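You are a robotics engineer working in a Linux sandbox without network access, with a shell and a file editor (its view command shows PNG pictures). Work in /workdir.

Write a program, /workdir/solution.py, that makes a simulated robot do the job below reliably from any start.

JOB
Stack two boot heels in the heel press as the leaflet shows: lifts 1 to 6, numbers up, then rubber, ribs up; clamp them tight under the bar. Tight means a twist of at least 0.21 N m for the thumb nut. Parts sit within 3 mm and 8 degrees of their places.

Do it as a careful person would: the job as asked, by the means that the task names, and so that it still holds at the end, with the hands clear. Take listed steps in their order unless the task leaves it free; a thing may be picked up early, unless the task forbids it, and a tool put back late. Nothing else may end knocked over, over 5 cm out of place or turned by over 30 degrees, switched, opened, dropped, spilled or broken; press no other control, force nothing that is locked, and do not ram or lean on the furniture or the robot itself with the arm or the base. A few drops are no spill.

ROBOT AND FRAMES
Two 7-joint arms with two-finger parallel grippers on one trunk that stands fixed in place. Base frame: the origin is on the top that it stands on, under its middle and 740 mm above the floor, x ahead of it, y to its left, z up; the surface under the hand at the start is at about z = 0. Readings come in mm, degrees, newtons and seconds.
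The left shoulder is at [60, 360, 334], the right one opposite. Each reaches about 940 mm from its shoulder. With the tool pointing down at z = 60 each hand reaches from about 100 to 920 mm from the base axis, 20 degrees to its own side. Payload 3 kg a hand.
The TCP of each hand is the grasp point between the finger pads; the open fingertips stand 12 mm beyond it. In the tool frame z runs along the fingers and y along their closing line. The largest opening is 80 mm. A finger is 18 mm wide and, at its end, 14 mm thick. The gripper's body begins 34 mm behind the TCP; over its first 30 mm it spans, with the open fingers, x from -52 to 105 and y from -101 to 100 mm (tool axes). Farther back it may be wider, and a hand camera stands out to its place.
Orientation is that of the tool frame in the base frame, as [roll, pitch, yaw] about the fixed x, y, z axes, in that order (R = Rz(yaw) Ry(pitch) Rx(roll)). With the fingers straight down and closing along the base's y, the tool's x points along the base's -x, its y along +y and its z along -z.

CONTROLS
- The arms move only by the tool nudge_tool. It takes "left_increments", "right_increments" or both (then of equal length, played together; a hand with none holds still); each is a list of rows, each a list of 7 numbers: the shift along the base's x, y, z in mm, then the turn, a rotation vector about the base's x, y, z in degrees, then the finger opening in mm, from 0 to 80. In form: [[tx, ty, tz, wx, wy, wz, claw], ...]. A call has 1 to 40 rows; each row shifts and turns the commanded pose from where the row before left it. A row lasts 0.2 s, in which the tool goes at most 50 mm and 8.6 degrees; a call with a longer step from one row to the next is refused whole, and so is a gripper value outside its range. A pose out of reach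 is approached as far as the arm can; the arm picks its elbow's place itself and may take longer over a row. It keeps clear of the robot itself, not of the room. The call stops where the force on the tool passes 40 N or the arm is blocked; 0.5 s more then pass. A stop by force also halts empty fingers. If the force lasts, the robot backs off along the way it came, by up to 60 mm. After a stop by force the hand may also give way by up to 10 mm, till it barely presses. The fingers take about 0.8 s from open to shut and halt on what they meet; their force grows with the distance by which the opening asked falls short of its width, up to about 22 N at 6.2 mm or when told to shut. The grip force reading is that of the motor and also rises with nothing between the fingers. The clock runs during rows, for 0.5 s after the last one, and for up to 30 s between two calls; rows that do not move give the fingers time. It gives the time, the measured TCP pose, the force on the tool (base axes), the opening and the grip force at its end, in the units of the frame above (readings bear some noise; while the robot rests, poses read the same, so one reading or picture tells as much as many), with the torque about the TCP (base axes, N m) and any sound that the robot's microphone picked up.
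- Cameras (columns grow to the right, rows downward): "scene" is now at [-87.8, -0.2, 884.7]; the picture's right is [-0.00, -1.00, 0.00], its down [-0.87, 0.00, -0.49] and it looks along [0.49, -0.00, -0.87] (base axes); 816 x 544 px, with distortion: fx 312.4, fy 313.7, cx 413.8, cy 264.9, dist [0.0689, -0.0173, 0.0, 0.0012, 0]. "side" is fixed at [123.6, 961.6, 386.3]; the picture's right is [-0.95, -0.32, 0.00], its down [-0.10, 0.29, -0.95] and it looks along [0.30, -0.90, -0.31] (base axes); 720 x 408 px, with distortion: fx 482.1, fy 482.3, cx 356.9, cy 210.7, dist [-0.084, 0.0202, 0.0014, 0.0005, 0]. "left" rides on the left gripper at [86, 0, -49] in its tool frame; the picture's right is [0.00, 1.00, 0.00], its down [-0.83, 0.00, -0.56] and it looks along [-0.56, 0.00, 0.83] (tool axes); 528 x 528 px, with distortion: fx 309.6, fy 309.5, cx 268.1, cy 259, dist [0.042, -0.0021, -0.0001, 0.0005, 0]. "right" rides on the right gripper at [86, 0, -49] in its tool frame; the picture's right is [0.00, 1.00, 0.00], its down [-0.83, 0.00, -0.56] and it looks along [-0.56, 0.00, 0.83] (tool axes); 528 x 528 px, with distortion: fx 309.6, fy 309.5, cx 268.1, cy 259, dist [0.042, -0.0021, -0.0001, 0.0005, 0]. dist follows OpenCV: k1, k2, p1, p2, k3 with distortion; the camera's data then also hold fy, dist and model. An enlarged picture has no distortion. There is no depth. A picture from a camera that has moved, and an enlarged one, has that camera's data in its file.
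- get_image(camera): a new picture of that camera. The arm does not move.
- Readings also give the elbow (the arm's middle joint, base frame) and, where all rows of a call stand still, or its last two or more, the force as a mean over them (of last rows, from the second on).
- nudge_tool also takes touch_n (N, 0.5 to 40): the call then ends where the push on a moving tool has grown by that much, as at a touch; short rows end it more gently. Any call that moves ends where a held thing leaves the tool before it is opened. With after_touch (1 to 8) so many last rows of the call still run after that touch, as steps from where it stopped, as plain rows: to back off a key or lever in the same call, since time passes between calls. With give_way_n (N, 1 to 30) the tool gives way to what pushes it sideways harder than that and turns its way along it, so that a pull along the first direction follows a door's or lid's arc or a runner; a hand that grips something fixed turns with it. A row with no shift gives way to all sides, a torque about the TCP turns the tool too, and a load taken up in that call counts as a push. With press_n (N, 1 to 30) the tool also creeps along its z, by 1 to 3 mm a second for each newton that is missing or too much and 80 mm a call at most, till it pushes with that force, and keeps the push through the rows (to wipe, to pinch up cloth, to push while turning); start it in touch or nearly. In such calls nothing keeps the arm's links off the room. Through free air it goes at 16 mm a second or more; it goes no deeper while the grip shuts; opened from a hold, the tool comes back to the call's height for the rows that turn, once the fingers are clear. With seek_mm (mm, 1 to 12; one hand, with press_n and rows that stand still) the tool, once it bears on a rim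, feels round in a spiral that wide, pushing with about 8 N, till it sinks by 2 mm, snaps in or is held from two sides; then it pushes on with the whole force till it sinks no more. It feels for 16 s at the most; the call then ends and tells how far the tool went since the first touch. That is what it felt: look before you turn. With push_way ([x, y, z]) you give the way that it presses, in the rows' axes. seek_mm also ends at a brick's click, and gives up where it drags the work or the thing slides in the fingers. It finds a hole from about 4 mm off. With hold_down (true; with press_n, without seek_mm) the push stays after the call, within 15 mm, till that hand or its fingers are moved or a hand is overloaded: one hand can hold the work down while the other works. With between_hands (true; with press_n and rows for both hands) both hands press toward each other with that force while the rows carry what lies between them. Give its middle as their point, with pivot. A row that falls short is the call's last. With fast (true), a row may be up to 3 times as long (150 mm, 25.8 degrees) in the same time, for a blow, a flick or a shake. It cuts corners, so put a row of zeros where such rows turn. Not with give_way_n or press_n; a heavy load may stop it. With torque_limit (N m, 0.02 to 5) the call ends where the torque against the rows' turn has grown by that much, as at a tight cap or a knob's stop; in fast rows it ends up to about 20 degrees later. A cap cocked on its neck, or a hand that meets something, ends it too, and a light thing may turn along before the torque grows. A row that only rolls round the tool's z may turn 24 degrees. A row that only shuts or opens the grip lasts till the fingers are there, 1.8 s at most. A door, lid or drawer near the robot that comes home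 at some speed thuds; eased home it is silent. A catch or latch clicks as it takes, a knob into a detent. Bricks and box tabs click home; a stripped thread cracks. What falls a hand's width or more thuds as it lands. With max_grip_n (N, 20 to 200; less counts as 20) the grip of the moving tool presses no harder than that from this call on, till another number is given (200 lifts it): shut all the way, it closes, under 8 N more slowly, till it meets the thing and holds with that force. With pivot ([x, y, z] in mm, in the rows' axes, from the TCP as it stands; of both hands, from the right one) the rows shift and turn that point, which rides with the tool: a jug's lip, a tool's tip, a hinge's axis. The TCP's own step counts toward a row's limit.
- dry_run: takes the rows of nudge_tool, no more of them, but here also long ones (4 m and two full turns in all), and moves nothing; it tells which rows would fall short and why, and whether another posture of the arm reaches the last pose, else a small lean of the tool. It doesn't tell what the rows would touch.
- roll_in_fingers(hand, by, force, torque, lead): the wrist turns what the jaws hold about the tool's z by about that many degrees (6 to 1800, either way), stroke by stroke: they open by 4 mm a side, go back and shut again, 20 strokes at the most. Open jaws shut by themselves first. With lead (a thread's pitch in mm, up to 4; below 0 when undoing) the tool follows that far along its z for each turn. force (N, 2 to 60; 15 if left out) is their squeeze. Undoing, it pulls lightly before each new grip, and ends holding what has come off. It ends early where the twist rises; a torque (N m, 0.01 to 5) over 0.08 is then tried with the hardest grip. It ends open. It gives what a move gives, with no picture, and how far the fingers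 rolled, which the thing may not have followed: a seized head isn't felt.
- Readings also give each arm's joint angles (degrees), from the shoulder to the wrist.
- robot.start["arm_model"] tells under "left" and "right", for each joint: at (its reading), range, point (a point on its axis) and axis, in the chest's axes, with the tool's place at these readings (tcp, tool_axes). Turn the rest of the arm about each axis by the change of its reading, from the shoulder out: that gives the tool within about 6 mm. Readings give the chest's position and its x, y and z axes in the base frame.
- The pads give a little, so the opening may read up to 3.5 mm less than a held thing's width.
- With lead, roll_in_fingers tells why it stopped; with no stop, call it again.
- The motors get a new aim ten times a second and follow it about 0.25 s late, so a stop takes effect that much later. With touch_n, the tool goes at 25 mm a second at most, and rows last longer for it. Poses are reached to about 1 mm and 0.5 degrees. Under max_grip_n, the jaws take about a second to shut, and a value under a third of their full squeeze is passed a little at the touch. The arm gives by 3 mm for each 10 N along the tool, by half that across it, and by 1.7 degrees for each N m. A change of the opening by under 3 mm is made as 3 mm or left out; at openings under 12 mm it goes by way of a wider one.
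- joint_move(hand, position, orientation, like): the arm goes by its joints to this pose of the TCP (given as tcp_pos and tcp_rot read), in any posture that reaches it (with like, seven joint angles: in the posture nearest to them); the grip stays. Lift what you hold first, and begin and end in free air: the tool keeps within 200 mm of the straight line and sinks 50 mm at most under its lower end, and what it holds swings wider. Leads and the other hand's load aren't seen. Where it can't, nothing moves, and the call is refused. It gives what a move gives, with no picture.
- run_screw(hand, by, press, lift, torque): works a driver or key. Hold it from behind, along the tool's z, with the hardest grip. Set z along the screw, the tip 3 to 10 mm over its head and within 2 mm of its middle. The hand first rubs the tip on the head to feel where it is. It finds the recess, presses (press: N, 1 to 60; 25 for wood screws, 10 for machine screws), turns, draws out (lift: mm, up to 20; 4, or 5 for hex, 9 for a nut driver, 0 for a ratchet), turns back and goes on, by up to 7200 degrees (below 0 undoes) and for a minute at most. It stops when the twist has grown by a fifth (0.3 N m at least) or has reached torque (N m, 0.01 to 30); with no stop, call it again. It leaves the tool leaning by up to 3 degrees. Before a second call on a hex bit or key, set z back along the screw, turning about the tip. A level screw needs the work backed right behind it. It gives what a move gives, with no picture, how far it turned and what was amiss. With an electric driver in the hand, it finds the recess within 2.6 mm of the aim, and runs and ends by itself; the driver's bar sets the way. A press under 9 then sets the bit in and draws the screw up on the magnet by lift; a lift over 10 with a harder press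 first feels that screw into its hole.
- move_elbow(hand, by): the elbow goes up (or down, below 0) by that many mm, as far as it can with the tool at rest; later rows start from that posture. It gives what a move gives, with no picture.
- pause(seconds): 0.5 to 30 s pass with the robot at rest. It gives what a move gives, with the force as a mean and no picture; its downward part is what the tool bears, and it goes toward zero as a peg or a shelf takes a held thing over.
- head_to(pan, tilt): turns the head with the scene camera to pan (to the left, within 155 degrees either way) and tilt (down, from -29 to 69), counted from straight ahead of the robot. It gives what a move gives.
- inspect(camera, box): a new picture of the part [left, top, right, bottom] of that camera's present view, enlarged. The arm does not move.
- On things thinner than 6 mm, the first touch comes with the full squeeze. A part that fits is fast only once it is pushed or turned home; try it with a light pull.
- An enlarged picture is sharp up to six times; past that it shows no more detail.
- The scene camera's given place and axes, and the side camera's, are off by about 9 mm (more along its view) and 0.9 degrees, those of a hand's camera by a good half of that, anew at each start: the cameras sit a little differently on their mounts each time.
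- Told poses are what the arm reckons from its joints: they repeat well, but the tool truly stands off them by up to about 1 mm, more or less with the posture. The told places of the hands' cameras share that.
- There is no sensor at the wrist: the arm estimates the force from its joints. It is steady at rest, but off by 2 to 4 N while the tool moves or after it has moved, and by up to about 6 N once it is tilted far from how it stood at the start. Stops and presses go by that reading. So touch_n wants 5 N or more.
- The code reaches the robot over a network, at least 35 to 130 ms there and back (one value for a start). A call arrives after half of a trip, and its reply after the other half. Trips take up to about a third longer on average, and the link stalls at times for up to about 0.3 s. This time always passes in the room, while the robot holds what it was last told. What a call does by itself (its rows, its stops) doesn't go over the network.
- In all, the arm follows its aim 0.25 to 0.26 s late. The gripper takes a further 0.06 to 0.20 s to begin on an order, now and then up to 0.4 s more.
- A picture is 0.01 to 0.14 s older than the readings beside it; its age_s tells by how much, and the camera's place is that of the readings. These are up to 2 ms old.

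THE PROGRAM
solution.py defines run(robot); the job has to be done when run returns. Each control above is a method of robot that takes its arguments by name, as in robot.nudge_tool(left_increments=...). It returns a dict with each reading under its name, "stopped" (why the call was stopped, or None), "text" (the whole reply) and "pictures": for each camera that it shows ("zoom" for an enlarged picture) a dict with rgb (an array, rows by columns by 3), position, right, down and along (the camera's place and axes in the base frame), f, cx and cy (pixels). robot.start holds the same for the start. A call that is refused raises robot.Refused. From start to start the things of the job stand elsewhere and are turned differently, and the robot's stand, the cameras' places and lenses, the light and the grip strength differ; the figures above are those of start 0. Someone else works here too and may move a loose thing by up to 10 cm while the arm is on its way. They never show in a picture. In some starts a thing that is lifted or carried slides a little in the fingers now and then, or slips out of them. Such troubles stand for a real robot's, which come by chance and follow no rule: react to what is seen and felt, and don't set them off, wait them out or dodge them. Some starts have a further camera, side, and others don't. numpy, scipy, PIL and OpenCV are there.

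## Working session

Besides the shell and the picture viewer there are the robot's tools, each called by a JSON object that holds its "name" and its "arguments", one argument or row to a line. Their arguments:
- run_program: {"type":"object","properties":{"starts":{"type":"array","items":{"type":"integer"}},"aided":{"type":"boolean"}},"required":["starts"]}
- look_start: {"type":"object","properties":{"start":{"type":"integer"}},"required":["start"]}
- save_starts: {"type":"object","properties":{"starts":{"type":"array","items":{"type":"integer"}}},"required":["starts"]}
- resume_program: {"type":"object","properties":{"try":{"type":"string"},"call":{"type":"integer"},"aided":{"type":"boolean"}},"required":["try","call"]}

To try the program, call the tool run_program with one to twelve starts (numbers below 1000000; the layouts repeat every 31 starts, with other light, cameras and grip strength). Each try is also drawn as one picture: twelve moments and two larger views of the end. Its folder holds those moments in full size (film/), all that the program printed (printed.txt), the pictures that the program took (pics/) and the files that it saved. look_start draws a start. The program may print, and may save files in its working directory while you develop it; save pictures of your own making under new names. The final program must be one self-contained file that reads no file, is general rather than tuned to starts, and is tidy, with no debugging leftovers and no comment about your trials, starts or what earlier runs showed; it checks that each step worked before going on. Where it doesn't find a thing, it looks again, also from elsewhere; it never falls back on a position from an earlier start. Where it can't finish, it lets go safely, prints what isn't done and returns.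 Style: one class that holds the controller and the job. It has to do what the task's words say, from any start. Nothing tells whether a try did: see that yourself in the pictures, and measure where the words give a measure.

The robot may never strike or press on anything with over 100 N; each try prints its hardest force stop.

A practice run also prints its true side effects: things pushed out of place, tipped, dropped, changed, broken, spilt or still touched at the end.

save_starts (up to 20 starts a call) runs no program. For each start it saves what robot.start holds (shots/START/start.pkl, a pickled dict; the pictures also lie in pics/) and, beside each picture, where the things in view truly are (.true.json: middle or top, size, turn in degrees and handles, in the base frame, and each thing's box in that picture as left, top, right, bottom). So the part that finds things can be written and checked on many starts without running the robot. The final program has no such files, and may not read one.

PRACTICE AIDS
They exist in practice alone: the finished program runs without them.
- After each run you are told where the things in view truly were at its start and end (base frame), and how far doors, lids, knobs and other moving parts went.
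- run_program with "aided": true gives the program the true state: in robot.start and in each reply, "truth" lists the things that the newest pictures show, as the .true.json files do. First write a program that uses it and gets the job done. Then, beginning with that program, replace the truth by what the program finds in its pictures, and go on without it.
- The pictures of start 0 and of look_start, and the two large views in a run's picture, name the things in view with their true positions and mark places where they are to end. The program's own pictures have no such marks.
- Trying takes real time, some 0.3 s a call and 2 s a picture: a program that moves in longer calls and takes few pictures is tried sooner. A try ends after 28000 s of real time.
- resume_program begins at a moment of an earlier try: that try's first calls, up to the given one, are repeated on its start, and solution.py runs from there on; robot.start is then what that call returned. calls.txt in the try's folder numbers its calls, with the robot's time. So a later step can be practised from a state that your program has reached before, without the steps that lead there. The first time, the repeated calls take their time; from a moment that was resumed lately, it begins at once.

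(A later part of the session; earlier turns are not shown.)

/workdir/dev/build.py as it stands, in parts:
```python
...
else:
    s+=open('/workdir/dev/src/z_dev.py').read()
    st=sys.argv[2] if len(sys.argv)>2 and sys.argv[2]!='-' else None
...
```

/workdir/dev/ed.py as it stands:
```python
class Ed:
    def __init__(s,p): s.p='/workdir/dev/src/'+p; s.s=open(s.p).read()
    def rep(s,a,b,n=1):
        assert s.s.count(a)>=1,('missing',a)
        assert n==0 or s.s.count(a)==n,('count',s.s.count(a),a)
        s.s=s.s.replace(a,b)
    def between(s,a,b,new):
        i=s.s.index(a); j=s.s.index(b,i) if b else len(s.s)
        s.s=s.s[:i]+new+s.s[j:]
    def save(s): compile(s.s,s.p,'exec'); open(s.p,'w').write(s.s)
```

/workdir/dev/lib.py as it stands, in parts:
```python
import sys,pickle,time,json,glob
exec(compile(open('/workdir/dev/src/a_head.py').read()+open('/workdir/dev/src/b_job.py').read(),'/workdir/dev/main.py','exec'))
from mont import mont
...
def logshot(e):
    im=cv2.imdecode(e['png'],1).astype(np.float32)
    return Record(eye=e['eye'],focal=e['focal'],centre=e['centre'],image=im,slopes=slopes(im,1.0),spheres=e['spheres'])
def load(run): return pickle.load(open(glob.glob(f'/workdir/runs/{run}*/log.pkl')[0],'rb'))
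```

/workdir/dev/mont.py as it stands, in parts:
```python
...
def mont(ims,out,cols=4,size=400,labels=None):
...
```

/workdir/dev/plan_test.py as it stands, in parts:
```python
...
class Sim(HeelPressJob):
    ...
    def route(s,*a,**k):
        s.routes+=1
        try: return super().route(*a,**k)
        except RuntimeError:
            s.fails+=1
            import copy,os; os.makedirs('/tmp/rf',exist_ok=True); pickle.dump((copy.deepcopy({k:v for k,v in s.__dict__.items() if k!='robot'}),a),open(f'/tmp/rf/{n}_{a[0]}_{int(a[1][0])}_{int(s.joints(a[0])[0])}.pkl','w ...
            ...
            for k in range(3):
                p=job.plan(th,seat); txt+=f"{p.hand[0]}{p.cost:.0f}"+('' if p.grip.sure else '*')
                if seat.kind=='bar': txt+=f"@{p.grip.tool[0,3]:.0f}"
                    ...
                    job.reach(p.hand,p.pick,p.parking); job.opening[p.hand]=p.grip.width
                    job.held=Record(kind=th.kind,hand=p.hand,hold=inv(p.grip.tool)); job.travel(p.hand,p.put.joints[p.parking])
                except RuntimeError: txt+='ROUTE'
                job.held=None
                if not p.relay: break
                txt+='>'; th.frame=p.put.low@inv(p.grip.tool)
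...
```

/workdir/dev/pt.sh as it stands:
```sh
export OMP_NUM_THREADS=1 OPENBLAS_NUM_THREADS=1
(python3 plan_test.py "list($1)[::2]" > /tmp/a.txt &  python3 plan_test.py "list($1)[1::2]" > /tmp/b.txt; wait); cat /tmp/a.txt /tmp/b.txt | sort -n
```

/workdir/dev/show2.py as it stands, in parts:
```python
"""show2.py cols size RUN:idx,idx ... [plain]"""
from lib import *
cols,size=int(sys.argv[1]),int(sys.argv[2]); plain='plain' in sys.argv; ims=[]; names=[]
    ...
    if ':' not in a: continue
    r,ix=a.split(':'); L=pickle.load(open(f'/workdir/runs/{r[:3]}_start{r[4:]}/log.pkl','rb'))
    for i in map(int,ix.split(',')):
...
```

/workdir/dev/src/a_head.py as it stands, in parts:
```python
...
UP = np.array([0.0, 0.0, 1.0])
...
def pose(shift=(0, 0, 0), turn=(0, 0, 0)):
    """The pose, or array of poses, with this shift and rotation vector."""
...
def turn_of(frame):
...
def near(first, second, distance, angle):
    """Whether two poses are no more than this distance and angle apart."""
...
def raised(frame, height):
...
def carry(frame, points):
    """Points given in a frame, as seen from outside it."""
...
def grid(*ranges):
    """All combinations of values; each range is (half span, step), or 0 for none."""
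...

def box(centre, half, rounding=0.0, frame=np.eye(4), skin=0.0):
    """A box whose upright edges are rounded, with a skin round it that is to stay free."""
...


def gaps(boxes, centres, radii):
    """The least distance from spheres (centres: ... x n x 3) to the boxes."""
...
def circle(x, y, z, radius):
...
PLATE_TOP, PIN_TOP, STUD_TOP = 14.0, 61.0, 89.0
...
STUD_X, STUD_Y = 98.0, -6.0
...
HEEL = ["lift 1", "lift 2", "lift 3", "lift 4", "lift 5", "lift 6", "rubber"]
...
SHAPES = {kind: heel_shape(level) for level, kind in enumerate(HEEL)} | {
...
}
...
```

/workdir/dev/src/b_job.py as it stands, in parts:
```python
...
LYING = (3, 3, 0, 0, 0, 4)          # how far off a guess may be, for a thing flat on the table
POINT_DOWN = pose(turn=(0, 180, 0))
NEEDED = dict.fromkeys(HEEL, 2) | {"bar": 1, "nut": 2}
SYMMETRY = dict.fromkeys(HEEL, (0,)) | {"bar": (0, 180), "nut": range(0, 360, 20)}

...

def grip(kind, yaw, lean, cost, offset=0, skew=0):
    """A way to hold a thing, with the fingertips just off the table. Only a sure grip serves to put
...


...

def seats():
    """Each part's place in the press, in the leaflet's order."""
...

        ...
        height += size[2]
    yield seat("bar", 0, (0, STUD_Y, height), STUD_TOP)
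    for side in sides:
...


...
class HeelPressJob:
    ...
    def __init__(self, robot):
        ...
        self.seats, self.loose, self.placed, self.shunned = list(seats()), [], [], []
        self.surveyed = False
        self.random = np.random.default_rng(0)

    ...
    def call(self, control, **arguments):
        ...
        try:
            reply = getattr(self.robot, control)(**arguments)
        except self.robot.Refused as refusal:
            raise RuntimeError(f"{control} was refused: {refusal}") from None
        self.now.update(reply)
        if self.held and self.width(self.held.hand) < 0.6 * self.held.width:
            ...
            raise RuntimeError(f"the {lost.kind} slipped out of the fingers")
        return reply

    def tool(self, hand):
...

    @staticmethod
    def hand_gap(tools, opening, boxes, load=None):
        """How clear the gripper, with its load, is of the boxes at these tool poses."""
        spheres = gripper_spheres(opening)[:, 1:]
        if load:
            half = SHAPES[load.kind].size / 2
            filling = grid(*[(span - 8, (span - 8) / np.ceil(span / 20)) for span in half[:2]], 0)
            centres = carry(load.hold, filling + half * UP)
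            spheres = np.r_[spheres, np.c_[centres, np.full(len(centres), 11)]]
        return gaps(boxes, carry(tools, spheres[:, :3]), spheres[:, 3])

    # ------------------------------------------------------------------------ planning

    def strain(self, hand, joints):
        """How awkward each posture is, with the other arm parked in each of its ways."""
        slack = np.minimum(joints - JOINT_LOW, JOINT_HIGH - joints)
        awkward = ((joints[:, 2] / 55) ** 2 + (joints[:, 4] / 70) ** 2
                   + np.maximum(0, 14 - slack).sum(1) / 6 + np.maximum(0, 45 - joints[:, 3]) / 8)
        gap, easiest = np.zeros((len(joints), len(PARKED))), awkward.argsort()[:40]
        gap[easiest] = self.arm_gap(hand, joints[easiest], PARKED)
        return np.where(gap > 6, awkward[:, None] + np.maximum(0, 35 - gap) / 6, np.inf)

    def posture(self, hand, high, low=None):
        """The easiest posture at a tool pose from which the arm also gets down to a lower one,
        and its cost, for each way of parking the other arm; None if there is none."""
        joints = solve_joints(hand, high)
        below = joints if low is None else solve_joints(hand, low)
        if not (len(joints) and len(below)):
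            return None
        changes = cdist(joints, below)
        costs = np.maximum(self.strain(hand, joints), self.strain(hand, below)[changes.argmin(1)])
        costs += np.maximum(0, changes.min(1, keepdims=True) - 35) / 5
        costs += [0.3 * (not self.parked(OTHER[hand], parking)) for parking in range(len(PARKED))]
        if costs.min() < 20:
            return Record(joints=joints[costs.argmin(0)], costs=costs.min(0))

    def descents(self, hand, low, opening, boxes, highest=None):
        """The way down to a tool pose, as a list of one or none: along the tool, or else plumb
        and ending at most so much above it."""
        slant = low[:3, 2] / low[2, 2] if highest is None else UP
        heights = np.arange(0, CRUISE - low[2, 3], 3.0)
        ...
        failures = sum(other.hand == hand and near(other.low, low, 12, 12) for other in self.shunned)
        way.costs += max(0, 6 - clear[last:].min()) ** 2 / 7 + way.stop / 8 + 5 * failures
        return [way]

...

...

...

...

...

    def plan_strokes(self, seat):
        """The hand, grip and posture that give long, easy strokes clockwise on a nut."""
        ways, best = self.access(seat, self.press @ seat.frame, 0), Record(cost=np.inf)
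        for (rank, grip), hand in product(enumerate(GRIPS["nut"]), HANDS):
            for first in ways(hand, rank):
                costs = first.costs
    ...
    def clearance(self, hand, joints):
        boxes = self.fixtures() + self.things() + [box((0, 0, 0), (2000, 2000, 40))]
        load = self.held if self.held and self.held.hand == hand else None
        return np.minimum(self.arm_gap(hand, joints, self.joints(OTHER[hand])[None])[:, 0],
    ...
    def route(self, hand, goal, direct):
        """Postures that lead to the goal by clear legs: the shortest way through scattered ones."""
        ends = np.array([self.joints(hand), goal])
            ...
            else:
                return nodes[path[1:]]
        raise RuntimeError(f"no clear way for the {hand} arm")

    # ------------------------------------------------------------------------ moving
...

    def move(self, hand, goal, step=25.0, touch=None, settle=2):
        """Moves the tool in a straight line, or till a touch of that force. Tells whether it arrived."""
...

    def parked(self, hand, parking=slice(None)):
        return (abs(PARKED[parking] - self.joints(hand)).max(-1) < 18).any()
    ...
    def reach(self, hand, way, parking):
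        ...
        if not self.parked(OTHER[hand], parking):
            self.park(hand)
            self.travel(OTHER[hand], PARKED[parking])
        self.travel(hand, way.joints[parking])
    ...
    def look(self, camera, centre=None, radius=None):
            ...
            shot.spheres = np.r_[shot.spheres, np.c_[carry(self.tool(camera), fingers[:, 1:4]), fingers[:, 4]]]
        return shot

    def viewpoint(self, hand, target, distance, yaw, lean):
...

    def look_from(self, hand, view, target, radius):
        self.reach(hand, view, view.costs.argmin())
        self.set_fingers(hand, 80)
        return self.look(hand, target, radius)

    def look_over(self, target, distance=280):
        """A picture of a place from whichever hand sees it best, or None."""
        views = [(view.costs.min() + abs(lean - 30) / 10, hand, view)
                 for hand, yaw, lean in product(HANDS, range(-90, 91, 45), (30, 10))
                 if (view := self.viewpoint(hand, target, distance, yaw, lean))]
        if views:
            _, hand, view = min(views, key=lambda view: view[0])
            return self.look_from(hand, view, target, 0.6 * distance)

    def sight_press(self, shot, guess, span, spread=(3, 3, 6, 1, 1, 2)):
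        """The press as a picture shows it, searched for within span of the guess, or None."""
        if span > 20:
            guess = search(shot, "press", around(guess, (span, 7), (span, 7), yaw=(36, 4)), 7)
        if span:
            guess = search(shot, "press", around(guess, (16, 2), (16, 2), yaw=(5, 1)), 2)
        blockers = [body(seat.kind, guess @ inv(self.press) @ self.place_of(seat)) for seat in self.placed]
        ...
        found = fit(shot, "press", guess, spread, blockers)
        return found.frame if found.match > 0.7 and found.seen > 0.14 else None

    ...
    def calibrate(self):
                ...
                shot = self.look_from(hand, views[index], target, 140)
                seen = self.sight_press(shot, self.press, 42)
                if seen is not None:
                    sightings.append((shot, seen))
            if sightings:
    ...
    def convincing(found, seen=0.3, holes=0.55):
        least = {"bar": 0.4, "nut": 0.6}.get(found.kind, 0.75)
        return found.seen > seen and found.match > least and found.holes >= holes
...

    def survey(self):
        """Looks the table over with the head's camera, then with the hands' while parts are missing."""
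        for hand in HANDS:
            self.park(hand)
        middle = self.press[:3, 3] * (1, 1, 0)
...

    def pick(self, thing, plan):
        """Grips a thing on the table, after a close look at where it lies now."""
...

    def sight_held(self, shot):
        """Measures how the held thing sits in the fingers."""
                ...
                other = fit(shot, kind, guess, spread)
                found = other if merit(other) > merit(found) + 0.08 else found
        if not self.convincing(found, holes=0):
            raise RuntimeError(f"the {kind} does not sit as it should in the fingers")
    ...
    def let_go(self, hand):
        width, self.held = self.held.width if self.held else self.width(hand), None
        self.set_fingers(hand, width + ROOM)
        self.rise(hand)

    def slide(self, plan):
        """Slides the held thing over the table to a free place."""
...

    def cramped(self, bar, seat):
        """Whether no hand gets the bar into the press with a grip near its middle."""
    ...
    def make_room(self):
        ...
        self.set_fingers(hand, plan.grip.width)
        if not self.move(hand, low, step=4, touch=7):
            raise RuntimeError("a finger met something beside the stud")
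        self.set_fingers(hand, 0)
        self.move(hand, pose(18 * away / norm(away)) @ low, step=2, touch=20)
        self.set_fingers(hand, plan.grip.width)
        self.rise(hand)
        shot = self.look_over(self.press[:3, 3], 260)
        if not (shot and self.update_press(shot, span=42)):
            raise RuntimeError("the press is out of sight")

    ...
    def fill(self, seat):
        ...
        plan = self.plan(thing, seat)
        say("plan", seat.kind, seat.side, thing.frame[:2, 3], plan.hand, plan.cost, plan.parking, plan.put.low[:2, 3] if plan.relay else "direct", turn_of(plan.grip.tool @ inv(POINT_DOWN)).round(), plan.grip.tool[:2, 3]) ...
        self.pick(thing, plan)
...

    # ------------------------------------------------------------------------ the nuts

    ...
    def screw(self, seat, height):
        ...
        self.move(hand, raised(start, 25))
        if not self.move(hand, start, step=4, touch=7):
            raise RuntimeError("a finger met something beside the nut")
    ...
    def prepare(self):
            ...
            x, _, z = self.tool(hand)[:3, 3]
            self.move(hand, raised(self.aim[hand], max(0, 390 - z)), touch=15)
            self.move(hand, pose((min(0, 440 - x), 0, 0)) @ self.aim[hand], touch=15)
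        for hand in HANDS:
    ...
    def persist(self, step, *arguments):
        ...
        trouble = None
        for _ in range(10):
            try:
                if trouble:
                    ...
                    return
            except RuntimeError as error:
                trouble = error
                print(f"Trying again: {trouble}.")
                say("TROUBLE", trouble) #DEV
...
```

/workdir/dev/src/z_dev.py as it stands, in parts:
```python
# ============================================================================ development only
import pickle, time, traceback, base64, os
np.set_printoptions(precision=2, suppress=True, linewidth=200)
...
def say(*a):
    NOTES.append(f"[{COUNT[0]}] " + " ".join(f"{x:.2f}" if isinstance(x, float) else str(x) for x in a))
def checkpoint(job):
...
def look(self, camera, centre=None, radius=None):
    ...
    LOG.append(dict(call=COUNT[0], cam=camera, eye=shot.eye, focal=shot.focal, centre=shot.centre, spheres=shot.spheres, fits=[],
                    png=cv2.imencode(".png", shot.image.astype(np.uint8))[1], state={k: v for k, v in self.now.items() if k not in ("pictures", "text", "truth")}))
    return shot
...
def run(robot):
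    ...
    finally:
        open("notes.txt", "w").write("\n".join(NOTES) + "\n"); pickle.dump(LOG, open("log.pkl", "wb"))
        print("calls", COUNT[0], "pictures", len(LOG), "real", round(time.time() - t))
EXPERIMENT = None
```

```bash
cd /workdir/dev; cat > p1.py <<'E'
from ed import Ed
a=Ed('a_head.py')
a.s+='''

def face_down(shot, found):
    """Whether a lift shows no number, or a rubber no ribs."""
    if found.kind not in HEEL:
        return False
    x, y = np.meshgrid(np.arange(-8, 8.1, 0.4), np.arange(-4, 15.1, 0.4))
    points = carry(found.frame, np.dstack([x, y, np.full(x.shape, SHAPES[found.kind].size[2])]))
    patch = np.log(sample(shot.image, project(shot, points)[0]).mean(2) + 5)
    patch, least = (patch.mean(1, keepdims=True), 0.018) if found.kind == "rubber" else (patch, 0.07)
    say("face", found.kind, (cv2.GaussianBlur(patch, None, 1) - cv2.GaussianBlur(patch, None, 6)).std() * 100.0) #DEV
    return (cv2.GaussianBlur(patch, None, 1) - cv2.GaussianBlur(patch, None, 6)).std() < least
'''
a.save()
e=Ed('b_job.py')
e.between('def grip(kind','def seats():','''def tip_depth(lean):
    """How far the fingertips reach below the TCP."""
    return 12 * np.cos(np.radians(lean)) + 9 * abs(np.sin(np.radians(lean)))


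def pinch(kind, yaw, lean, cost, uses, offset=0):
    """A way to hold a thing between the fingers, with their tips just off the table."""
    x, y, _ = carry(pose(turn=-yaw * UP), SHAPES[kind].rim[:, 0]).T
    between = y[abs(x - offset) < 10]
    place = (offset, (between.min() + between.max()) / 2, tip_depth(lean) + 1.3)
    return Record(tool=pose(turn=yaw * UP) @ stance(0, lean, place), width=np.ptp(between), cost=cost, uses=uses)


def dab(kind, yaw, lean):
    """A way to set the fingertips on a thing's top, near its rim."""
    width, _, height = SHAPES[kind].size
    tool = pose(turn=yaw * UP) @ stance(0, lean, (width / 2 - 10, 0, height + tip_depth(lean) + 1))
    return Record(tool=tool, width=0, cost=6 + lean / 10, uses={"slide"})


def grips(kind):
    """Ways to take a thing, the handiest first, and their uses: to seat it in the press, which
    needs its holes in sight; to carry it elsewhere; or to slide it over the table."""
    ways = []
    if kind == "bar":
        for lean in (10, 20, 30, 42):
            cost = abs(lean - 20) / 8
            ways += [pinch(kind, 0, lean, cost, {"slide"}, offset) for offset in (80, 103)]
            for offset in np.arange(-16, min(60, 91 - lean), 12):
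                holes_hidden = offset > 1.3 * lean - 20
                ways.append(pinch(kind, 0, lean, cost + abs(offset + 4) / 6 + 3 * holes_hidden,
                                  {"seat", "slide"}, offset))
        return sorted(ways, key=lambda way: way.cost)
    if kind == "nut":
        ways += [pinch(kind, 0, lean, lean / 12, {"seat", "carry"}) for lean in (0, 15, 30, 42)]
    else:
        for yaw, lean in product((90, 0, 180, -90), range(-30, 51, 10)):
            uses = {"seat", "carry"} if lean >= -10 else {"carry"}
            ways.append(pinch(kind, yaw, lean, abs(lean - 20) / 8 + 2 * (yaw != 90), uses))
    ways += [dab(kind, yaw, lean) for yaw in ([0] if kind == "nut" else range(0, 360, 30)) for lean in (30, 50)]
    return sorted(ways, key=lambda way: way.cost)


''')
e.between('''        try:
            reply = getattr''','        self.now.update(reply)','''        reply = getattr(self.robot, control)(**arguments)
''')
e.rep('''        way.costs += max(0, 6 - clear[last:].min()) ** 2 / 7 + way.stop / 8 + 5 * failures
''','''        way.costs += np.maximum(0, way.costs - 6)
        way.costs += max(0, 6 - clear[last:].min()) ** 2 / 7 + way.stop / 8 + 5 * failures
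''')
e.between('    @staticmethod\n    def transfer','    def plan_strokes','''    @staticmethod
    def transfer(kind, source, target, use="seat"):
        """The best hand, grip and postures to take a thing from one pose to another."""
        best = Record(cost=np.inf)
        for (rank, grip), hand in product(enumerate(GRIPS[kind]), HANDS):
            if grip.cost < best.cost and use in grip.uses:
                for pick in source(hand, rank):
                    for put in target(hand, rank):
                        costs = grip.cost + pick.costs + put.costs
                        if costs.min() < best.cost and (use != "slide" or near(pick.low, put.low, np.inf, 1)):
                            best = Record(hand=hand, grip=grip, pick=pick, put=put, cost=costs.min(),
                                          parking=costs.argmin(), use=use)
        return best

    def free_places(self, thing):
        """Some handy poses on the table with room for a thing."""
        middle, radius = self.press[1, 3], norm(SHAPES[thing.kind].size[:2]) / 2 + 3
        places = pose(grid((180, 10), (300, 10), 0) + (290, middle - 20, 0), -90 * UP)
        clear = gaps(self.fixtures() + self.things(apart_from=thing), places[:, None, :3, 3], radius)
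        return scattered(places[clear > 0], (360, middle - 260, 0), 70)

    def slides(self, thing):
        """Some poses that a thing can be slid to: the bar toward the right arm, a small part
        away from what is nearest to it."""
        start, boxes = thing.frame, self.fixtures() + self.things(apart_from=thing)
        outline = SHAPES[thing.kind].rim[::3, 0]
        places = around(start, (180, 60), (40, 20)) if thing.kind == "bar" else around(start, (60, 15), (60, 15))
        sweeps = np.linspace(start, places, 12, axis=1)[:, 2:]
        clear = gaps([solid for solid in boxes if not solid.skin], carry(sweeps, outline), 3).min(1)
        places = places[(clear > 0) & (gaps(boxes, carry(places, outline), 3) > 0)]
        if thing.kind == "bar":
            return scattered(places, start[:3, 3] + (60, -200, 0), 70)
        trials = start[:3, 3] + circle(0, 0, 40, 20)
        return scattered(places, 3 * trials[gaps(boxes, trials[:, None], 0).argmax()] - 2 * start[:3, 3], 25)

    def plan(self, thing, seat):
        """The transfer of a thing to its seat or, where two are much easier than one, to a free place."""
        source, target = self.access(thing, thing.frame), self.access_to_seat(thing, seat)
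        best = self.transfer(thing.kind, source, target)
        least, free = best.cost - 7, [] if thing.kind == "bar" else self.free_places(thing)
        relays = [(place, "carry", 3) for place in free]
        relays += [(place, "slide", 3 if thing.kind == "bar" else 14) for place in self.slides(thing)]
        relays += [(place @ pose(turn=turn * UP), "carry", 22) for turn in (90, 180, 270) for place in free]
        for place, use, good_enough in relays:
            if least > good_enough:
                halfway = self.access(thing, place)
                first = self.transfer(thing.kind, source, halfway, use)
                if first.cost < least and (
                        cost := first.cost + self.transfer(thing.kind, halfway, target).cost) < least:
                    best, least = first, cost - 2
        if best.cost == np.inf:
            raise RuntimeError(f"neither hand can bring the {thing.kind} to the press")
        return best

    def plan_handover(self):
        """How the other hand takes the held part from behind, in the air, and lays it down."""
        held, hand, best = self.held, OTHER[self.held.hand], Record(cost=np.inf)
        over = pose(SHAPES[held.kind].size[2] * UP, (0, 180, 0))
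        places = [self.access(held, place @ pose(turn=turn * UP))
                  for place in self.free_places(held)[:3] for turn in (0, 90, 180, 270)]
        for rank, grip in enumerate(GRIPS[held.kind]):
            crosswise = abs(held.plan.grip.tool[:3, 1] @ grip.tool[:3, 1]) < 0.5
            if not (grip.width and crosswise and 0 < grip.tool[2, 0] < 0.4):
                continue
            put = min((way for ways in places for way in ways(hand, rank)),
                      key=lambda way: way.costs.min(), default=None)
            for spin in range(0, 360, 30) if put else ():
                frame = MEETING @ pose(turn=(90 if hand == "left" else -90, 0, 0)) @ pose(turn=spin * UP)
                low = frame @ over @ grip.tool
                give = self.posture(held.hand, frame @ inv(held.hold))
                take = give and self.posture(hand, low @ pose(-90 * UP), low)
                if take and (cost := give.costs[held.plan.parking] + take.costs.min() + put.costs.min()) < best.cost:
                    best = Record(hand=hand, grip=grip, pick=put, parking=put.costs.argmin(), cost=cost, over=over,
                                  give=give.joints[held.plan.parking], take=take.joints[take.costs.argmin()])
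        if best.cost == np.inf:
            raise RuntimeError(f"the hands have no room to turn the {held.kind} over")
        return best

''')
e.rep('''        for (rank, grip), hand in product(enumerate(GRIPS["nut"]), HANDS):
            for first in ways(hand, rank):''','''        for (rank, grip), hand in product(enumerate(GRIPS["nut"]), HANDS):
            for first in ways(hand, rank) if grip.width else ():''')
e.rep('''        boxes = self.fixtures() + self.things() + [box((0, 0, 0), (2000, 2000, 40))]
''','''        """How clear of everything the arm, its hand and its load are in each of these postures."""
        other_fingers = box((0, 0, -5), (32, 55, 25), 0, self.tool(OTHER[hand]))
        boxes = self.fixtures() + self.things() + [box((0, 0, 0), (2000, 2000, 40)), other_fingers]
''')
e.between('    def move(self, hand','    def parked(','''    def glide(self, hand, goal, step=25.0, settle=2, **options):
        """Moves the tool in a straight line. Tells whether it arrived."""
        start = self.aim[hand]
        change = np.r_[goal[:3, 3] - start[:3, 3], turn_of(goal @ inv(start))]
        parts = int(np.clip(np.ceil(max(norm(change[:3]) / step, norm(change[3:]) / 7.5)), 1, 38))
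        stopped = self.nudge(hand, [change / parts] * parts + [np.zeros(6)] * settle, **options)["stopped"]
        arrived = not stopped and near(self.tool(hand), goal, 4, 3)
        self.aim[hand] = goal if arrived else self.tool(hand)
        return arrived

    def move(self, hand, goal, **options):
        """The same, where the tool has to arrive."""
        if not self.glide(hand, goal, **options):
            raise RuntimeError(f"the {hand} hand did not get there ({self.now['stopped'] or 'out of reach'})")

    def set_fingers(self, hand, opening):
        self.opening[hand] = min(opening, 80)
        self.nudge(hand, np.zeros((2, 6)))

    def hop(self, hand, joints):
        """Takes an arm to a posture in one move of its joints. Tells whether the robot found a way."""
        tool = tool_at(hand, joints)
        angles = Rotation.from_matrix(tool[:3, :3]).as_euler("xyz", degrees=True)
        try:
            stopped = self.call("joint_move", hand=hand, position=tool[:3, 3].tolist(),
                                orientation=angles.tolist(), like=joints.tolist())["stopped"]
        except self.robot.Refused:
            return False
        self.aim[hand] = self.tool(hand) if stopped else tool
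        if stopped:
            raise RuntimeError(f"the {hand} arm was stopped: {stopped}")
        return True

    def swing(self, hand, goal):
        """Takes an arm to a posture by a clear route."""
        for attempt in range(5):
            route = self.route(hand, goal, direct=attempt == 0)
            if len(route) and all(self.hop(hand, joints) for joints in route):
                return
        raise RuntimeError(f"no clear way for the {hand} arm")

    def rise(self, hand):
        """Takes the hand back up the way that it came down; by its joints, if it sticks on that way."""
        tool, slant, self.slant[hand] = self.aim[hand], self.slant[hand], UP
        goal = pose((CRUISE - tool[2, 3]) * slant) @ tool
        if tool[2, 3] < CRUISE - 20 and not self.glide(hand, goal, step=15) and self.aim[hand][2, 3] < CRUISE - 20:
            joints = solve_joints(hand, goal)
            if self.now["stopped"] or not len(joints):
                raise RuntimeError(f"the {hand} hand does not come up")
            self.swing(hand, joints[norm(joints - self.joints(hand), axis=1).argmin()])

    def travel(self, hand, goal):
        self.rise(hand)
        self.swing(hand, goal)

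''')
e.rep('''                return nodes[path[1:]]
        raise RuntimeError(f"no clear way for the {hand} arm")
''','''                return nodes[path[1:]]
        return []
''')
e.rep('"""Postures that lead to the goal by clear legs: the shortest way through scattered ones."""','"""Postures that lead to the goal by clear legs, if any: the shortest way through scattered ones."""')
e.rep('''            self.park(hand)
            self.travel(OTHER[hand], PARKED[parking])''','''            if not self.held:
                self.park(hand)
            self.travel(OTHER[hand], PARKED[parking])''')
e.between('    def look_from(','    def sight_press(','''    def look_from(self, hand, view, target, radius):
        """A picture from a viewpoint, or None if the arm does not get there."""
        try:
            self.reach(hand, view, view.costs.argmin())
        except RuntimeError:
            return None
        self.set_fingers(hand, 80)
        return self.look(hand, target, radius)

    def look_over(self, target, distance=280):
        """A picture of a place from whichever hand sees it best, or None."""
        views = [(view.costs.min() + abs(lean - 30) / 10, hand, view)
                 for hand, yaw, lean in product(HANDS, range(-90, 91, 45), (30, 10))
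                 if (view := self.viewpoint(hand, target, distance, yaw, lean))]
        for _, hand, view in sorted(views, key=lambda view: view[0])[:3]:
            if shot := self.look_from(hand, view, target, 0.6 * distance):
                return shot
        return None

''')
e.rep('''found.match > 0.7 and found.seen > 0.14 else None''','''found.match > 0.7 and found.seen > (0.3 if span else 0.14) else None''')
e.rep('''                seen = self.sight_press(shot, self.press, 42)
                if seen is not None:
                    sightings''','''                seen = shot and self.sight_press(shot, self.press, 42)
                if seen is not None:
                    sightings''')
e.rep('least = {"bar": 0.4, "nut": 0.6}.get','least = {"bar": 0.4, "nut": 0.6, "rubber": 0.65}.get')
e.rep('''    def survey(self):
        """Looks the table over with the head's camera, then with the hands' while parts are missing."""
        for hand in HANDS:
''','''    def check_press(self):
        """Finds the press anew, from above."""
        shot = self.look_over(self.press[:3, 3], 300)
        return shot and (self.update_press(shot, span=120) or self.update_press(shot))

    def survey(self):
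        """Looks the table over with the head's camera, then with the hands' while parts are missing."""
        if self.loose:
            self.check_press()
        for hand in HANDS:
''')
e.between('    def pick(self','    def sight_held','''    def approach(self, thing, plan):
        """Brings the hand over a thing on the table, and gives what a close look shows of it."""
        hand, grip, way = plan.hand, plan.grip, plan.pick
        self.trying = way
        self.reach(hand, way, plan.parking)
        self.opening[hand], self.slant[hand] = grip.width + ROOM, way.slant
        length = SHAPES[thing.kind].size[0]
        self.move(hand, pose(max(45, length / 2) * way.slant) @ way.low)
        shot = self.look(hand, thing.frame[:3, 3], 50 + length / 2)
        turns = 0 if thing.kind == "nut" else (6, 1.5)
        guess = search(shot, thing.kind, around(way.low @ inv(grip.tool), (10, 2), (10, 2), yaw=turns), 2)
        found = fit(shot, thing.kind, guess, (3, 3, 0.7, 0, 0, 4 * bool(turns)))
        self.forget(thing.frame)
        if not self.convincing(found, holes=0.4):
            raise RuntimeError(f"the {thing.kind} is no longer where it lay")
        self.loose.append(found)
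        if norm(found.frame[:2, 3] - thing.frame[:2, 3]) > 8:
            raise RuntimeError(f"the {thing.kind} has shifted")
        found.face_down = face_down(shot, found)
        found.frame[2, 3] = thing.frame[2, 3]
        low = found.frame @ grip.tool
        self.move(hand, pose(20 * way.slant) @ low)
        if not self.glide(hand, low, step=4, touch_n=7) and self.tool(hand)[2, 3] > low[2, 3] + 2.5:
            raise RuntimeError(f"a finger met something beside the {thing.kind}")
        return found

    def close_on(self, kind, frame, plan):
        """Shuts the fingers on a thing at a pose. Tells whether they hold it."""
        hand, width = plan.hand, plan.grip.width
        self.set_fingers(hand, 0)
        holding = 0.88 * width < self.width(hand) < width + 2
        if holding:
            self.held = Record(kind=kind, hand=hand, width=width, plan=plan, hold=inv(self.tool(hand)) @ frame)
        return holding

''')
e.rep('''                found = other if merit(other) > merit(found) + 0.08 else found
''','''                if self.convincing(other, holes=0) and merit(other) > merit(found) + 0.08:
                    found = other
''')
e.between('    def slide(self','    def cramped','''    def look_again(self, hand, kind, place):
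        """Looks how a thing lies that the hand has just left on the table."""
        self.rise(hand)
        shot = self.look(hand)
        if kind == "bar":
            self.scan_for_bar(shot, place[:3, 3])
        else:
            self.scan(shot, place[:3, 3], 70)

    def slide(self, thing, plan):
        """Slides a thing over the table to a free place, between the fingers or under their tips."""
        hand, place, self.held = plan.hand, plan.put.low @ inv(plan.grip.tool), None
        options = {} if plan.grip.width else {"press_n": 8, "push_way": [0, 0, -1]}
        if options:
            self.glide(hand, self.aim[hand], settle=5, **options)
        self.glide(hand, pose((place - thing.frame)[:3, 3]) @ self.aim[hand], step=4, **options)
        self.loose.append(Record(kind=thing.kind, frame=place))
        if not options:
            self.set_fingers(hand, plan.grip.width + ROOM)
        self.glide(hand, raised(self.aim[hand], 8))
        self.look_again(hand, thing.kind, place)

    def set_down(self, way):
        """Carries the held thing to a place on the table."""
        hand, kind, plan = way.hand, self.held.kind, self.held.plan
        self.reach(hand, way, plan.parking)
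        self.slant[hand] = way.slant
        self.move(hand, pose(30 * way.slant) @ way.low)
        self.glide(hand, raised(way.low, 0.5), step=4, touch_n=7)
        self.let_go(hand)
        self.look_again(hand, kind, way.low @ inv(plan.grip.tool))

    def turn_over(self):
        """Lays the held part down with its other face up, by way of the other hand."""
        giver, kind, plan = self.held.hand, self.held.kind, self.plan_handover()
        say("handover", plan.cost, plan.give.round(), plan.take.round(), plan.pick.low[:2, 3]) #DEV
        self.travel(giver, plan.give)
        self.sight_held(self.look(giver))
        frame = self.tool(giver) @ self.held.hold @ plan.over
        low = frame @ plan.grip.tool @ pose(UP)
        self.travel(plan.hand, plan.take)
        self.opening[plan.hand] = plan.grip.width + 2 * ROOM
        self.move(plan.hand, low @ pose(-25 * UP))
        self.glide(plan.hand, low, step=4, touch_n=7)
        leaving = giver if self.close_on(kind, frame, plan) else plan.hand
        self.set_fingers(leaving, 80)
        self.move(leaving, self.aim[leaving] @ pose(-90 * UP), step=12)
        self.set_down(self.held.plan.pick)

    def thread(self, seat, plan):
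        """Lowers the held part onto its pins or studs, as far as the hand can follow it."""
        hand, way = plan.hand, plan.put
        target = inv(self.press) @ way.low @ inv(plan.grip.tool)
        bottom = target[2, 3] + way.stop
        low_enough = max(bottom + seat.slack, PIN_TOP - 10)

        def tool_for(height):
            tool = raised(self.press @ target, height - target[2, 3]) @ inv(self.held.hold)
            if not near(tool, raised(way.low, height - target[2, 3]), 12, 12):
                raise RuntimeError(f"the {seat.kind} or the press has shifted")
            return tool

        def height():
            return (self.tool(hand) @ self.held.hold)[2, 3]

        self.trying = way
        self.travel(hand, way.joints[plan.parking])
        self.nudge(hand, np.zeros((1, 6)))
        self.sight_both(hand)
        for attempt in range(4):
            self.move(hand, tool_for(seat.entry + 10))
            shot = self.look(hand)
            self.sight_held(shot)
            self.update_press(shot, (1, 1, 0.5, 0, 0, 0.3))
            target[:2, 3] += ASIDE(attempt) #DEV
            self.move(hand, tool_for(seat.entry + 4), step=3)
            self.glide(hand, tool_for(bottom), step=2, touch_n=7)
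            if attempt and height() > seat.entry - 5:
                self.nudge(hand, np.zeros((2, 6)), press_n=8, seek_mm=3, push_way=[0, 0, -1])
                say("seek", self.now["text"][:300]) #DEV
                self.aim[hand] = self.tool(hand)
            if low_enough < height() < seat.entry - 2:
                self.glide(hand, raised(self.aim[hand], bottom - height()), step=2, touch_n=10)
            found = fit(self.look(hand), seat.kind, self.tool(hand) @ self.held.hold, np.full(6, 0.5),
                        self.posts(), reach=1)
            say("thread", (inv(self.press @ target) @ self.tool(hand) @ self.held.hold)[:3, 3], found.match, way.stop) #DEV
            if height() <= low_enough and self.convincing(found, holes=0):
                seat.tried = True
                if seat.kind == "nut":
                    seat.proud = min(NUT_RUN, height() - bottom + 2)
                return
        raise RuntimeError(f"the {seat.kind} does not go on")

''')
e.rep('''        width, self.held = self.held.width if self.held else self.width(hand), None
''','''        """Opens the fingers and takes the hand up."""
        width, self.held = self.held.width if self.held else self.width(hand), None
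''')
e.rep('''        if not self.move(hand, low, step=4, touch=7):
            raise RuntimeError("a finger met something beside the stud")''','''        if not self.glide(hand, low, step=4, touch_n=7):
            raise RuntimeError("a finger met something beside the stud")''')
e.rep('self.move(hand, pose(18 * away / norm(away)) @ low, step=2, touch=20)','self.glide(hand, pose(18 * away / norm(away)) @ low, step=2, touch_n=20)')
e.rep('''        shot = self.look_over(self.press[:3, 3], 260)
        if not (shot and self.update_press(shot, span=42)):
''','''        if not self.check_press():
''')
e.between('        say("plan"','    # ------------------------------------------------------------------------ the nuts','''        say("plan", seat.kind, seat.side, thing.frame[:2, 3], plan.hand, plan.cost, plan.parking, "direct" if plan.use == "seat" else plan.use, plan.put.low[:2, 3].round(), turn_of(plan.grip.tool @ inv(POINT_DOWN)).round(), plan.grip.tool[:2, 3].round()) #DEV
        found = self.approach(thing, plan)
        if plan.grip.width and not self.close_on(found.kind, found.frame, plan):
            raise RuntimeError(f"the fingers did not close on the {found.kind}")
        self.forget(found.frame)
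        if plan.use == "slide":
            self.slide(found, plan)
        elif found.face_down:
            self.turn_over()
        elif plan.use == "carry":
            self.set_down(plan.put)
        else:
            self.thread(seat, plan)
            self.let_go(plan.hand)
            return self.confirm(seat, self.look(plan.hand, self.press[:3, 3] + middle * UP, 140))
        return False

''')
e.rep('''        if not self.move(hand, start, step=4, touch=7):''','''        if not self.glide(hand, start, step=4, touch_n=7):''')
e.rep('''            self.move(hand, raised(self.aim[hand], max(0, 390 - z)), touch=15)
            self.move(hand, pose((min(0, 440 - x), 0, 0)) @ self.aim[hand], touch=15)''','''            self.glide(hand, raised(self.aim[hand], max(0, 390 - z)), touch_n=15)
            self.glide(hand, pose((min(0, 440 - x), 0, 0)) @ self.aim[hand], touch_n=15)''')
e.rep('''        for _ in range(10):
            try:''','''        for _ in range(14):
            try:''')
e.rep('''            except RuntimeError as error:
                trouble = error
''','''            except (RuntimeError, self.robot.Refused) as error:
                trouble = str(error)
''')
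e.rep('''    yield seat("bar", 0, (0, STUD_Y, height), STUD_TOP)''','''    yield seat("bar", 0, (0, STUD_Y, height), STUD_TOP, 3)''')
e.rep('''POINT_DOWN = pose(turn=(0, 180, 0))
''','''POINT_DOWN = pose(turn=(0, 180, 0))
MEETING = pose((400, 0, 380))       # where one hand takes a part from the other
''')
e.rep('''        self.surveyed = False
        self.random''','''        self.surveyed = False
        self.random''')
e.save()
a=Ed('a_head.py')
a.rep('''def box(centre,''','''def scattered(frames, favourite, spacing, number=5):
    """Up to so many of the poses, well apart, those nearest to a favourite point first."""
    chosen = []
    for frame in sorted(frames, key=lambda frame: norm(frame[:3, 3] - favourite)):
        if len(chosen) < number and all(norm(frame - other) > spacing for other in chosen):
            chosen.append(frame)
    return chosen


def box(centre,''')
a.save()
z=Ed('z_dev.py')
z.rep('''    NOTES.append(f"[{COUNT[0]}] " + " ".join(f"{x:.2f}" if isinstance(x, float) else str(x) for x in a))''','''    with open("notes.txt", "a") as f: f.write(f"[{COUNT[0]}] " + " ".join(f"{x:.2f}" if isinstance(x, float) else str(x) for x in a) + "\\n")
def ASIDE(attempt): return 0''')
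z.rep('''png=cv2.imencode(".png", shot.image.astype(np.uint8))[1], state=''','''png=len(LOG), state=''')
z.rep('''    return shot
HeelPressJob.look''','''    os.makedirs("shots", exist_ok=True); cv2.imwrite(f"shots/{shot.index}.png", shot.image.astype(np.uint8)); pickle.dump(LOG, open("log.pkl", "wb"))
    return shot
HeelPressJob.look''')
z.rep('''open("notes.txt", "w").write("\\n".join(NOTES) + "\\n"); ''','')
z.rep('''"real", round(time.time() - t))''','''"real", round(time.time() - t), "cpu", round(time.process_time()), "MB", resource.getrusage(resource.RUSAGE_SELF).ru_maxrss >> 10)''')
z.rep('import pickle, time,','import resource, pickle, time,')
z.save()
import re
s=open('lib.py').read()
s=s.replace("im=cv2.imdecode(e['png'],1).astype(np.float32)","im=(cv2.imread(e['png']) if isinstance(e['png'],str) else cv2.imdecode(e['png'],1)).astype(np.float32)")
s=s.replace("def load(run): return pickle.load(open(glob.glob(f'/workdir/runs/{run}*/log.pkl')[0],'rb'))","""def load(run):
    d=f'/workdir/runs/{run[:3]}_start{run[4:]}'; L=pickle.load(open(d+'/log.pkl','rb'))
    for e in L:
        if isinstance(e['png'],int): e['png']=f"{d}/shots/{e['png']}.png"
    return L
def ASIDE(a): return 0""")
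open('lib.py','w').write(s)
s=open('show2.py').read().replace("L=pickle.load(open(f'/workdir/runs/{r[:3]}_start{r[4:]}/log.pkl','rb'))","L=load(r)"); open('show2.py','w').write(s)
s=open('plan_test.py').read()
s=s.replace("""+('' if p.grip.sure else '*')""","""+('' if p.grip.width else '*')""").replace("if not p.relay: break","if p.use=='seat': break")
s=s.replace("""        try: return super().route(*a,**k)
        except RuntimeError:
""","""        r=super().route(*a,**k)
        if len(r): return r
        else:
""").replace("""            raise
for n""","""            return r
for n""")
s=s.replace("job.held=Record(kind=th.kind,hand=p.hand,hold=inv(p.grip.tool)); job.travel(p.hand,p.put.joints[p.parking])","job.held=Record(kind=th.kind,hand=p.hand,hold=inv(p.grip.tool)); p.use=='slide' or job.travel(p.hand,p.put.joints[p.parking])")
open('plan_test.py','w').write(s)
E
python3 p1.py && grep -n "touch=\|\.sure\|\.relay" src/b_job.py; timeout 560 bash pt.sh "[5,12,13,15,10,11]"
```

```text
5 [226 108] v10 v13 r2 r12*>r2 r2 r2 l2 l2 l2 r8>r2 r1>l2 l3 l2 r4 l2 l2 r1@-4 r2 r0 Sr120/5 Sr120/2 | 0/57 27s
10 [244 401] v9 v4 l2>r2 l9 r6 l5 r2 l1>l4 r2 l10*>l4 l1>r2 l5 l1>r2 l3>l4 r2 l2>l4 r3@103>l11@-4 r14 l6 Sr80/6 Sl100/8 | 0/83 90s
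11 [198  68] v13 v13 r4 r19>r2 l14 r4 l4 l4 r2 l16*>r4 r2 r2 r2 r2>r2 l2 l3>r2 r0@80>r1@-4 r3 r0 Sr120/4 Sr120/2 | 1/63 41s
12 [261  97] v13 v13 r4 l13*>l4 r5 l3 l3 l4 l2 r24 r2 r2 r2 r2 l2 r2 l19@103>r2@-4 r0 r0 Sr120/2 Sr120/2 | 0/56 29s
13 [246 100] v13 v13 r4 r13*>r2 r2 r2 l2 l2 l2 r3 r2 r2 r2 r2 l2 r2 l1@103>r1@-4 r0 r0 Sr120/2 Sr120/2 | 0/56 22s
15 [223 104] v10 v13 r4 NO:1(170,295) l5 r2 r2 l3 l2 r2 r2 r3 r1>r2 r2 r2 r1 r1@-4 r2 r0 Sr100/4 Sr120/2 | 0/50 22s
```

```bash
cd /workdir/dev; cat > mp.py <<'E'
from why import *
def drawmap(job,extra=(),lim=(0,520,-100,560),k=1.2):
    im=np.full((int((lim[1]-lim[0])*k),int((lim[3]-lim[2])*k),3),255,np.uint8)
    px=lambda P:np.c_[(lim[3]-P[:,1])*k,(lim[1]-P[:,0])*k].astype(np.int32)
    for t in job.loose: cv2.polylines(im,[px(carry(t.frame,SHAPES[t.kind].rim[:,0]))],True,(0,0,0)); cv2.putText(im,t.kind[-1],tuple(px(t.frame[None,:3,3])[0]),0,.5,(0,0,200))
    cv2.polylines(im,[px(carry(job.press,SHAPES['press'].rim[:,0]))],True,(0,150,0))
    for r in (88,100): cv2.polylines(im,[px(np.array(circle(60,355,0,r)))],True,(200,0,0))
    for kind,f in extra: cv2.polylines(im,[px(carry(f,SHAPES[kind].rim[:,0]))],True,(255,0,255))
    return im
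E
cat > t.py <<'E'
from mp import *
ims=[]
for n,xy,si in ((15,(170,295),1),(12,(148,239),7),(11,(70,209),1)):
    job=setup(n); th=min(job.loose,key=lambda t:norm(t.frame[:2,3]-xy)); seat=job.seats[si]
    for s in job.seats[:si//2*2]: job.placed.append(s); job.loose=[t for t in job.loose if t.kind!=s.kind]
    S=job.slides(th); ims.append(drawmap(job,[(th.kind,f) for f in S])); src=job.access(th,th.frame); tg=job.access_to_seat(th,seat)
    print(n,len(S),[(h[0],r,round(g.cost,1),w.costs.min().round(1),list(g.uses)[0][:2]) for r,g in enumerate(GRIPS[th.kind]) for h in HANDS for w in src(h,r)])
    for f in S:
        hw=job.access(th,f); print('  ',f[:2,3].round(),np.round([job.transfer(th.kind,src,hw,'slide').cost,job.transfer(th.kind,hw,tg).cost],1))
mont(ims,'/tmp/m.png',3,600,['15','12','11'])
E
python3 t.py
```

```text
15 3 []
   [186. 266.] [inf inf]
   [157. 235.] [inf inf]
   [198. 341.] [inf 6.7]
12 5 [('r', 17, 4.5, np.float64(13.6), 'ca'), ('r', 36, 9.0, np.float64(5.9), 'sl'), ('r', 39, 9.0, np.float64(4.4), 'sl')]
   [156. 178.] [inf 3.7]
   [159. 207.] [inf inf]
   [126. 181.] [24.7  3.2]
   [129. 211.] [20.  11.6]
   [163. 237.] [inf 7.2]
11 5 [('r', 31, 7.0, np.float64(12.2), 'ca'), ('r', 38, 9.0, np.float64(1.5), 'sl')]
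   [ 79. 148.] [inf 8.4]
   [ 49. 151.] [23.4  3. ]
   [ 82. 178.] [inf inf]
   [108. 145.] [inf inf]
   [ 52. 181.] [14.8  inf]
```

View /tmp/m.png

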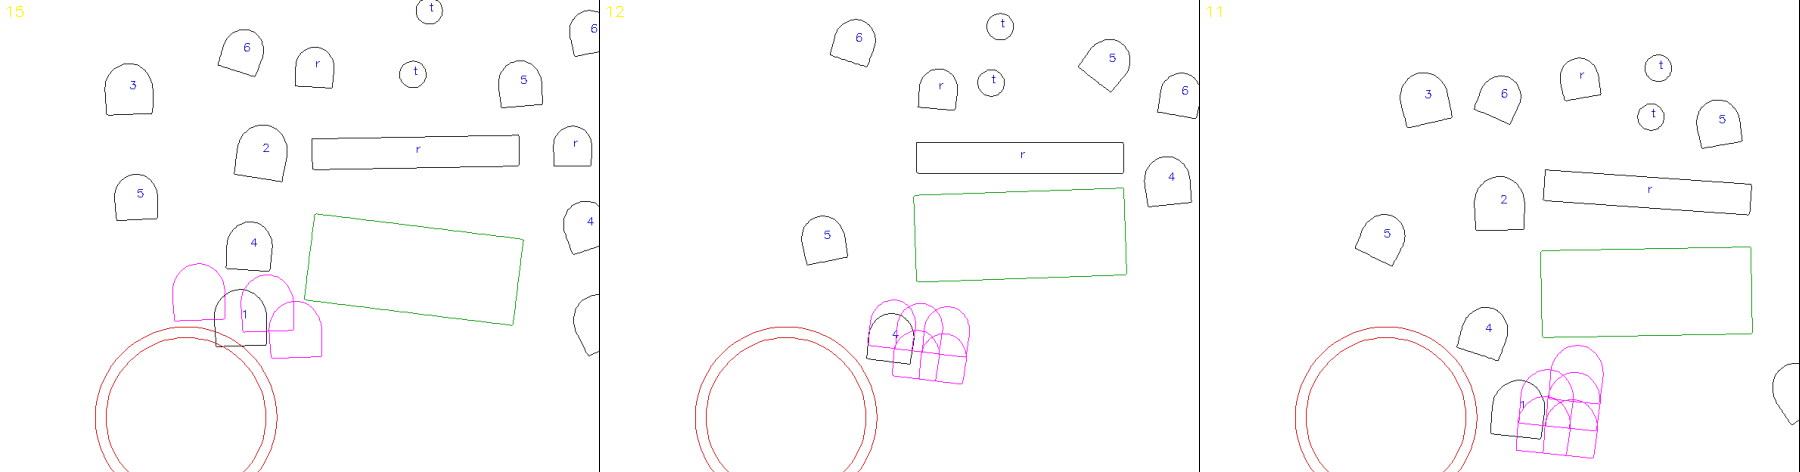

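```bash
cd /workdir/dev; python3 - <<'E'
from ed import Ed
e=Ed('b_job.py')
e.rep('''    tool = pose(turn=yaw * UP) @ stance(0, lean, (width / 2 - 10, 0, height + tip_depth(lean) + 1))
    return Record(tool=tool, width=0, cost=6 + lean / 10, uses={"slide"})''','''    place = (np.sign(lean) * (width / 2 - 10), 0, height + tip_depth(lean) + 1)
    return Record(tool=pose(turn=yaw * UP) @ stance(0, lean, place), width=0, cost=8, uses={"slide"})''')
e.rep('''for lean in (30, 50)]''','''for lean in (-20, 35, 50)]''')
e.save()
E
python3 t.py 2>&1 | sed 's/np.float64//g'
```

```text
15 3 [('r', 57, 8, (0.5), 'sl')]
   [186. 266.] [inf inf]
   [157. 235.] [inf inf]
   [198. 341.] [9.1 6.7]
12 5 [('r', 17, 4.5, (13.6), 'ca'), ('r', 34, 8, (6.6), 'sl'), ('l', 43, 8, (27.4), 'sl'), ('r', 43, 8, (5.7), 'sl'), ('r', 51, 8, (6.6), 'sl'), ('r', 54, 8, (2.8), 'sl'), ('r', 60, 8, (0.4), 'sl')]
   [156. 178.] [inf 3.7]
   [159. 207.] [inf inf]
   [126. 181.] [14.4  3.2]
   [129. 211.] [15.8 11.6]
   [163. 237.] [8.9 7.2]
11 5 [('r', 31, 7.0, (12.2), 'ca'), ('r', 54, 8, (3.8), 'sl')]
   [ 79. 148.] [inf 8.4]
   [ 49. 151.] [inf  3.]
   [ 82. 178.] [inf inf]
   [108. 145.] [inf inf]
   [ 52. 181.] [inf inf]
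```

```bash
cd /workdir/dev; python3 - <<'E'
from ed import Ed
e=Ed('b_job.py')
e.rep('''                if first.cost < least and (
                        cost := first.cost + self.transfer(thing.kind, halfway, target).cost) < least:
                    best, least = first, cost - 2
''','''                if first.cost < least and (use == "carry" or self.hand_passes(first)):
                    if (cost := first.cost + self.transfer(thing.kind, halfway, target).cost) < least:
                        best, least = first, cost - 2
''')
e.rep('''    def plan(self, thing, seat):''','''    def hand_passes(self, slide):
        """Whether the hand stays clear of the press's posts and the arms' bases all along a slide."""
        tools = np.linspace(slide.pick.low, slide.put.low, 12)
        return self.hand_gap(tools, slide.grip.width + ROOM, self.posts() + ARM_BASES).min() > 0

    def plan(self, thing, seat):''')
e.save()
E
cat > e14.py <<'E'
def ASIDE(attempt): return np.array([1.6,1.3]) if attempt==0 else 0
def EXPERIMENT(job):
    global face_down
    job.persist(job.prepare)
    for seat in job.seats[:2]+job.seats[-2:]:
        checkpoint(job); job.persist(job.fill, seat)
    real=face_down
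    face_down=lambda s,f: real(s,f) or True
    for i in (12,12,10,10):
        checkpoint(job)
        try: job.fill(job.seats[i])
        except RuntimeError as t:
            say("TROUBLE",t); job.recover()
    face_down=real
    th=[t for t in job.loose if t.kind=='rubber'][-1]
    job.withdraw()
E
python3 build.py dev - e14.py; cat > brief.sh <<'E'
# one-line digest of each try of a run
for d in /workdir/runs/$1*; do echo "== $(basename $d) $(tail -1 $d/printed.txt)"; python3 - $d <<'PY'
import sys,re
o=[]; last=None
for l in open(sys.argv[1]+'/notes.txt'):
    w=l.split()
    if len(w)<2: continue
    if w[1]=='plan':
        m=re.search(r'\] (left|right) ([\d.]+) \d (\w+)?',l); o.append(f" {w[3] if w[2]=='lift' else w[2][0].upper()}{m[1][0]}{float(m[2]):.0f}"+{'direct':'','slide':'~'}.get(m[3],'>'))
    elif w[1]=='thread': o.append('.')
    elif w[1]=='seek': o.append('s')
    elif w[1]=='handover': o.append(' FLIP')
    elif w[1]=='room': o.append(' ROOM')
    elif w[1]=='strokes': o.append(f" S{w[3][0]}")
    elif w[1]=='twist': o.append('!' if float(w[4])>0.23 else '')
    elif w[1]=='TROUBLE':
        t=' '.join(w[2:])[:110]; o.append('+' if t==last and o[-1][-1] in '}+' else f" {{{w[0]} {t}}}"); last=t
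    elif w[1]=='REFUSED': o.append(' REF')
print(''.join(o))
PY
done
E
```

```text
(no output)
```

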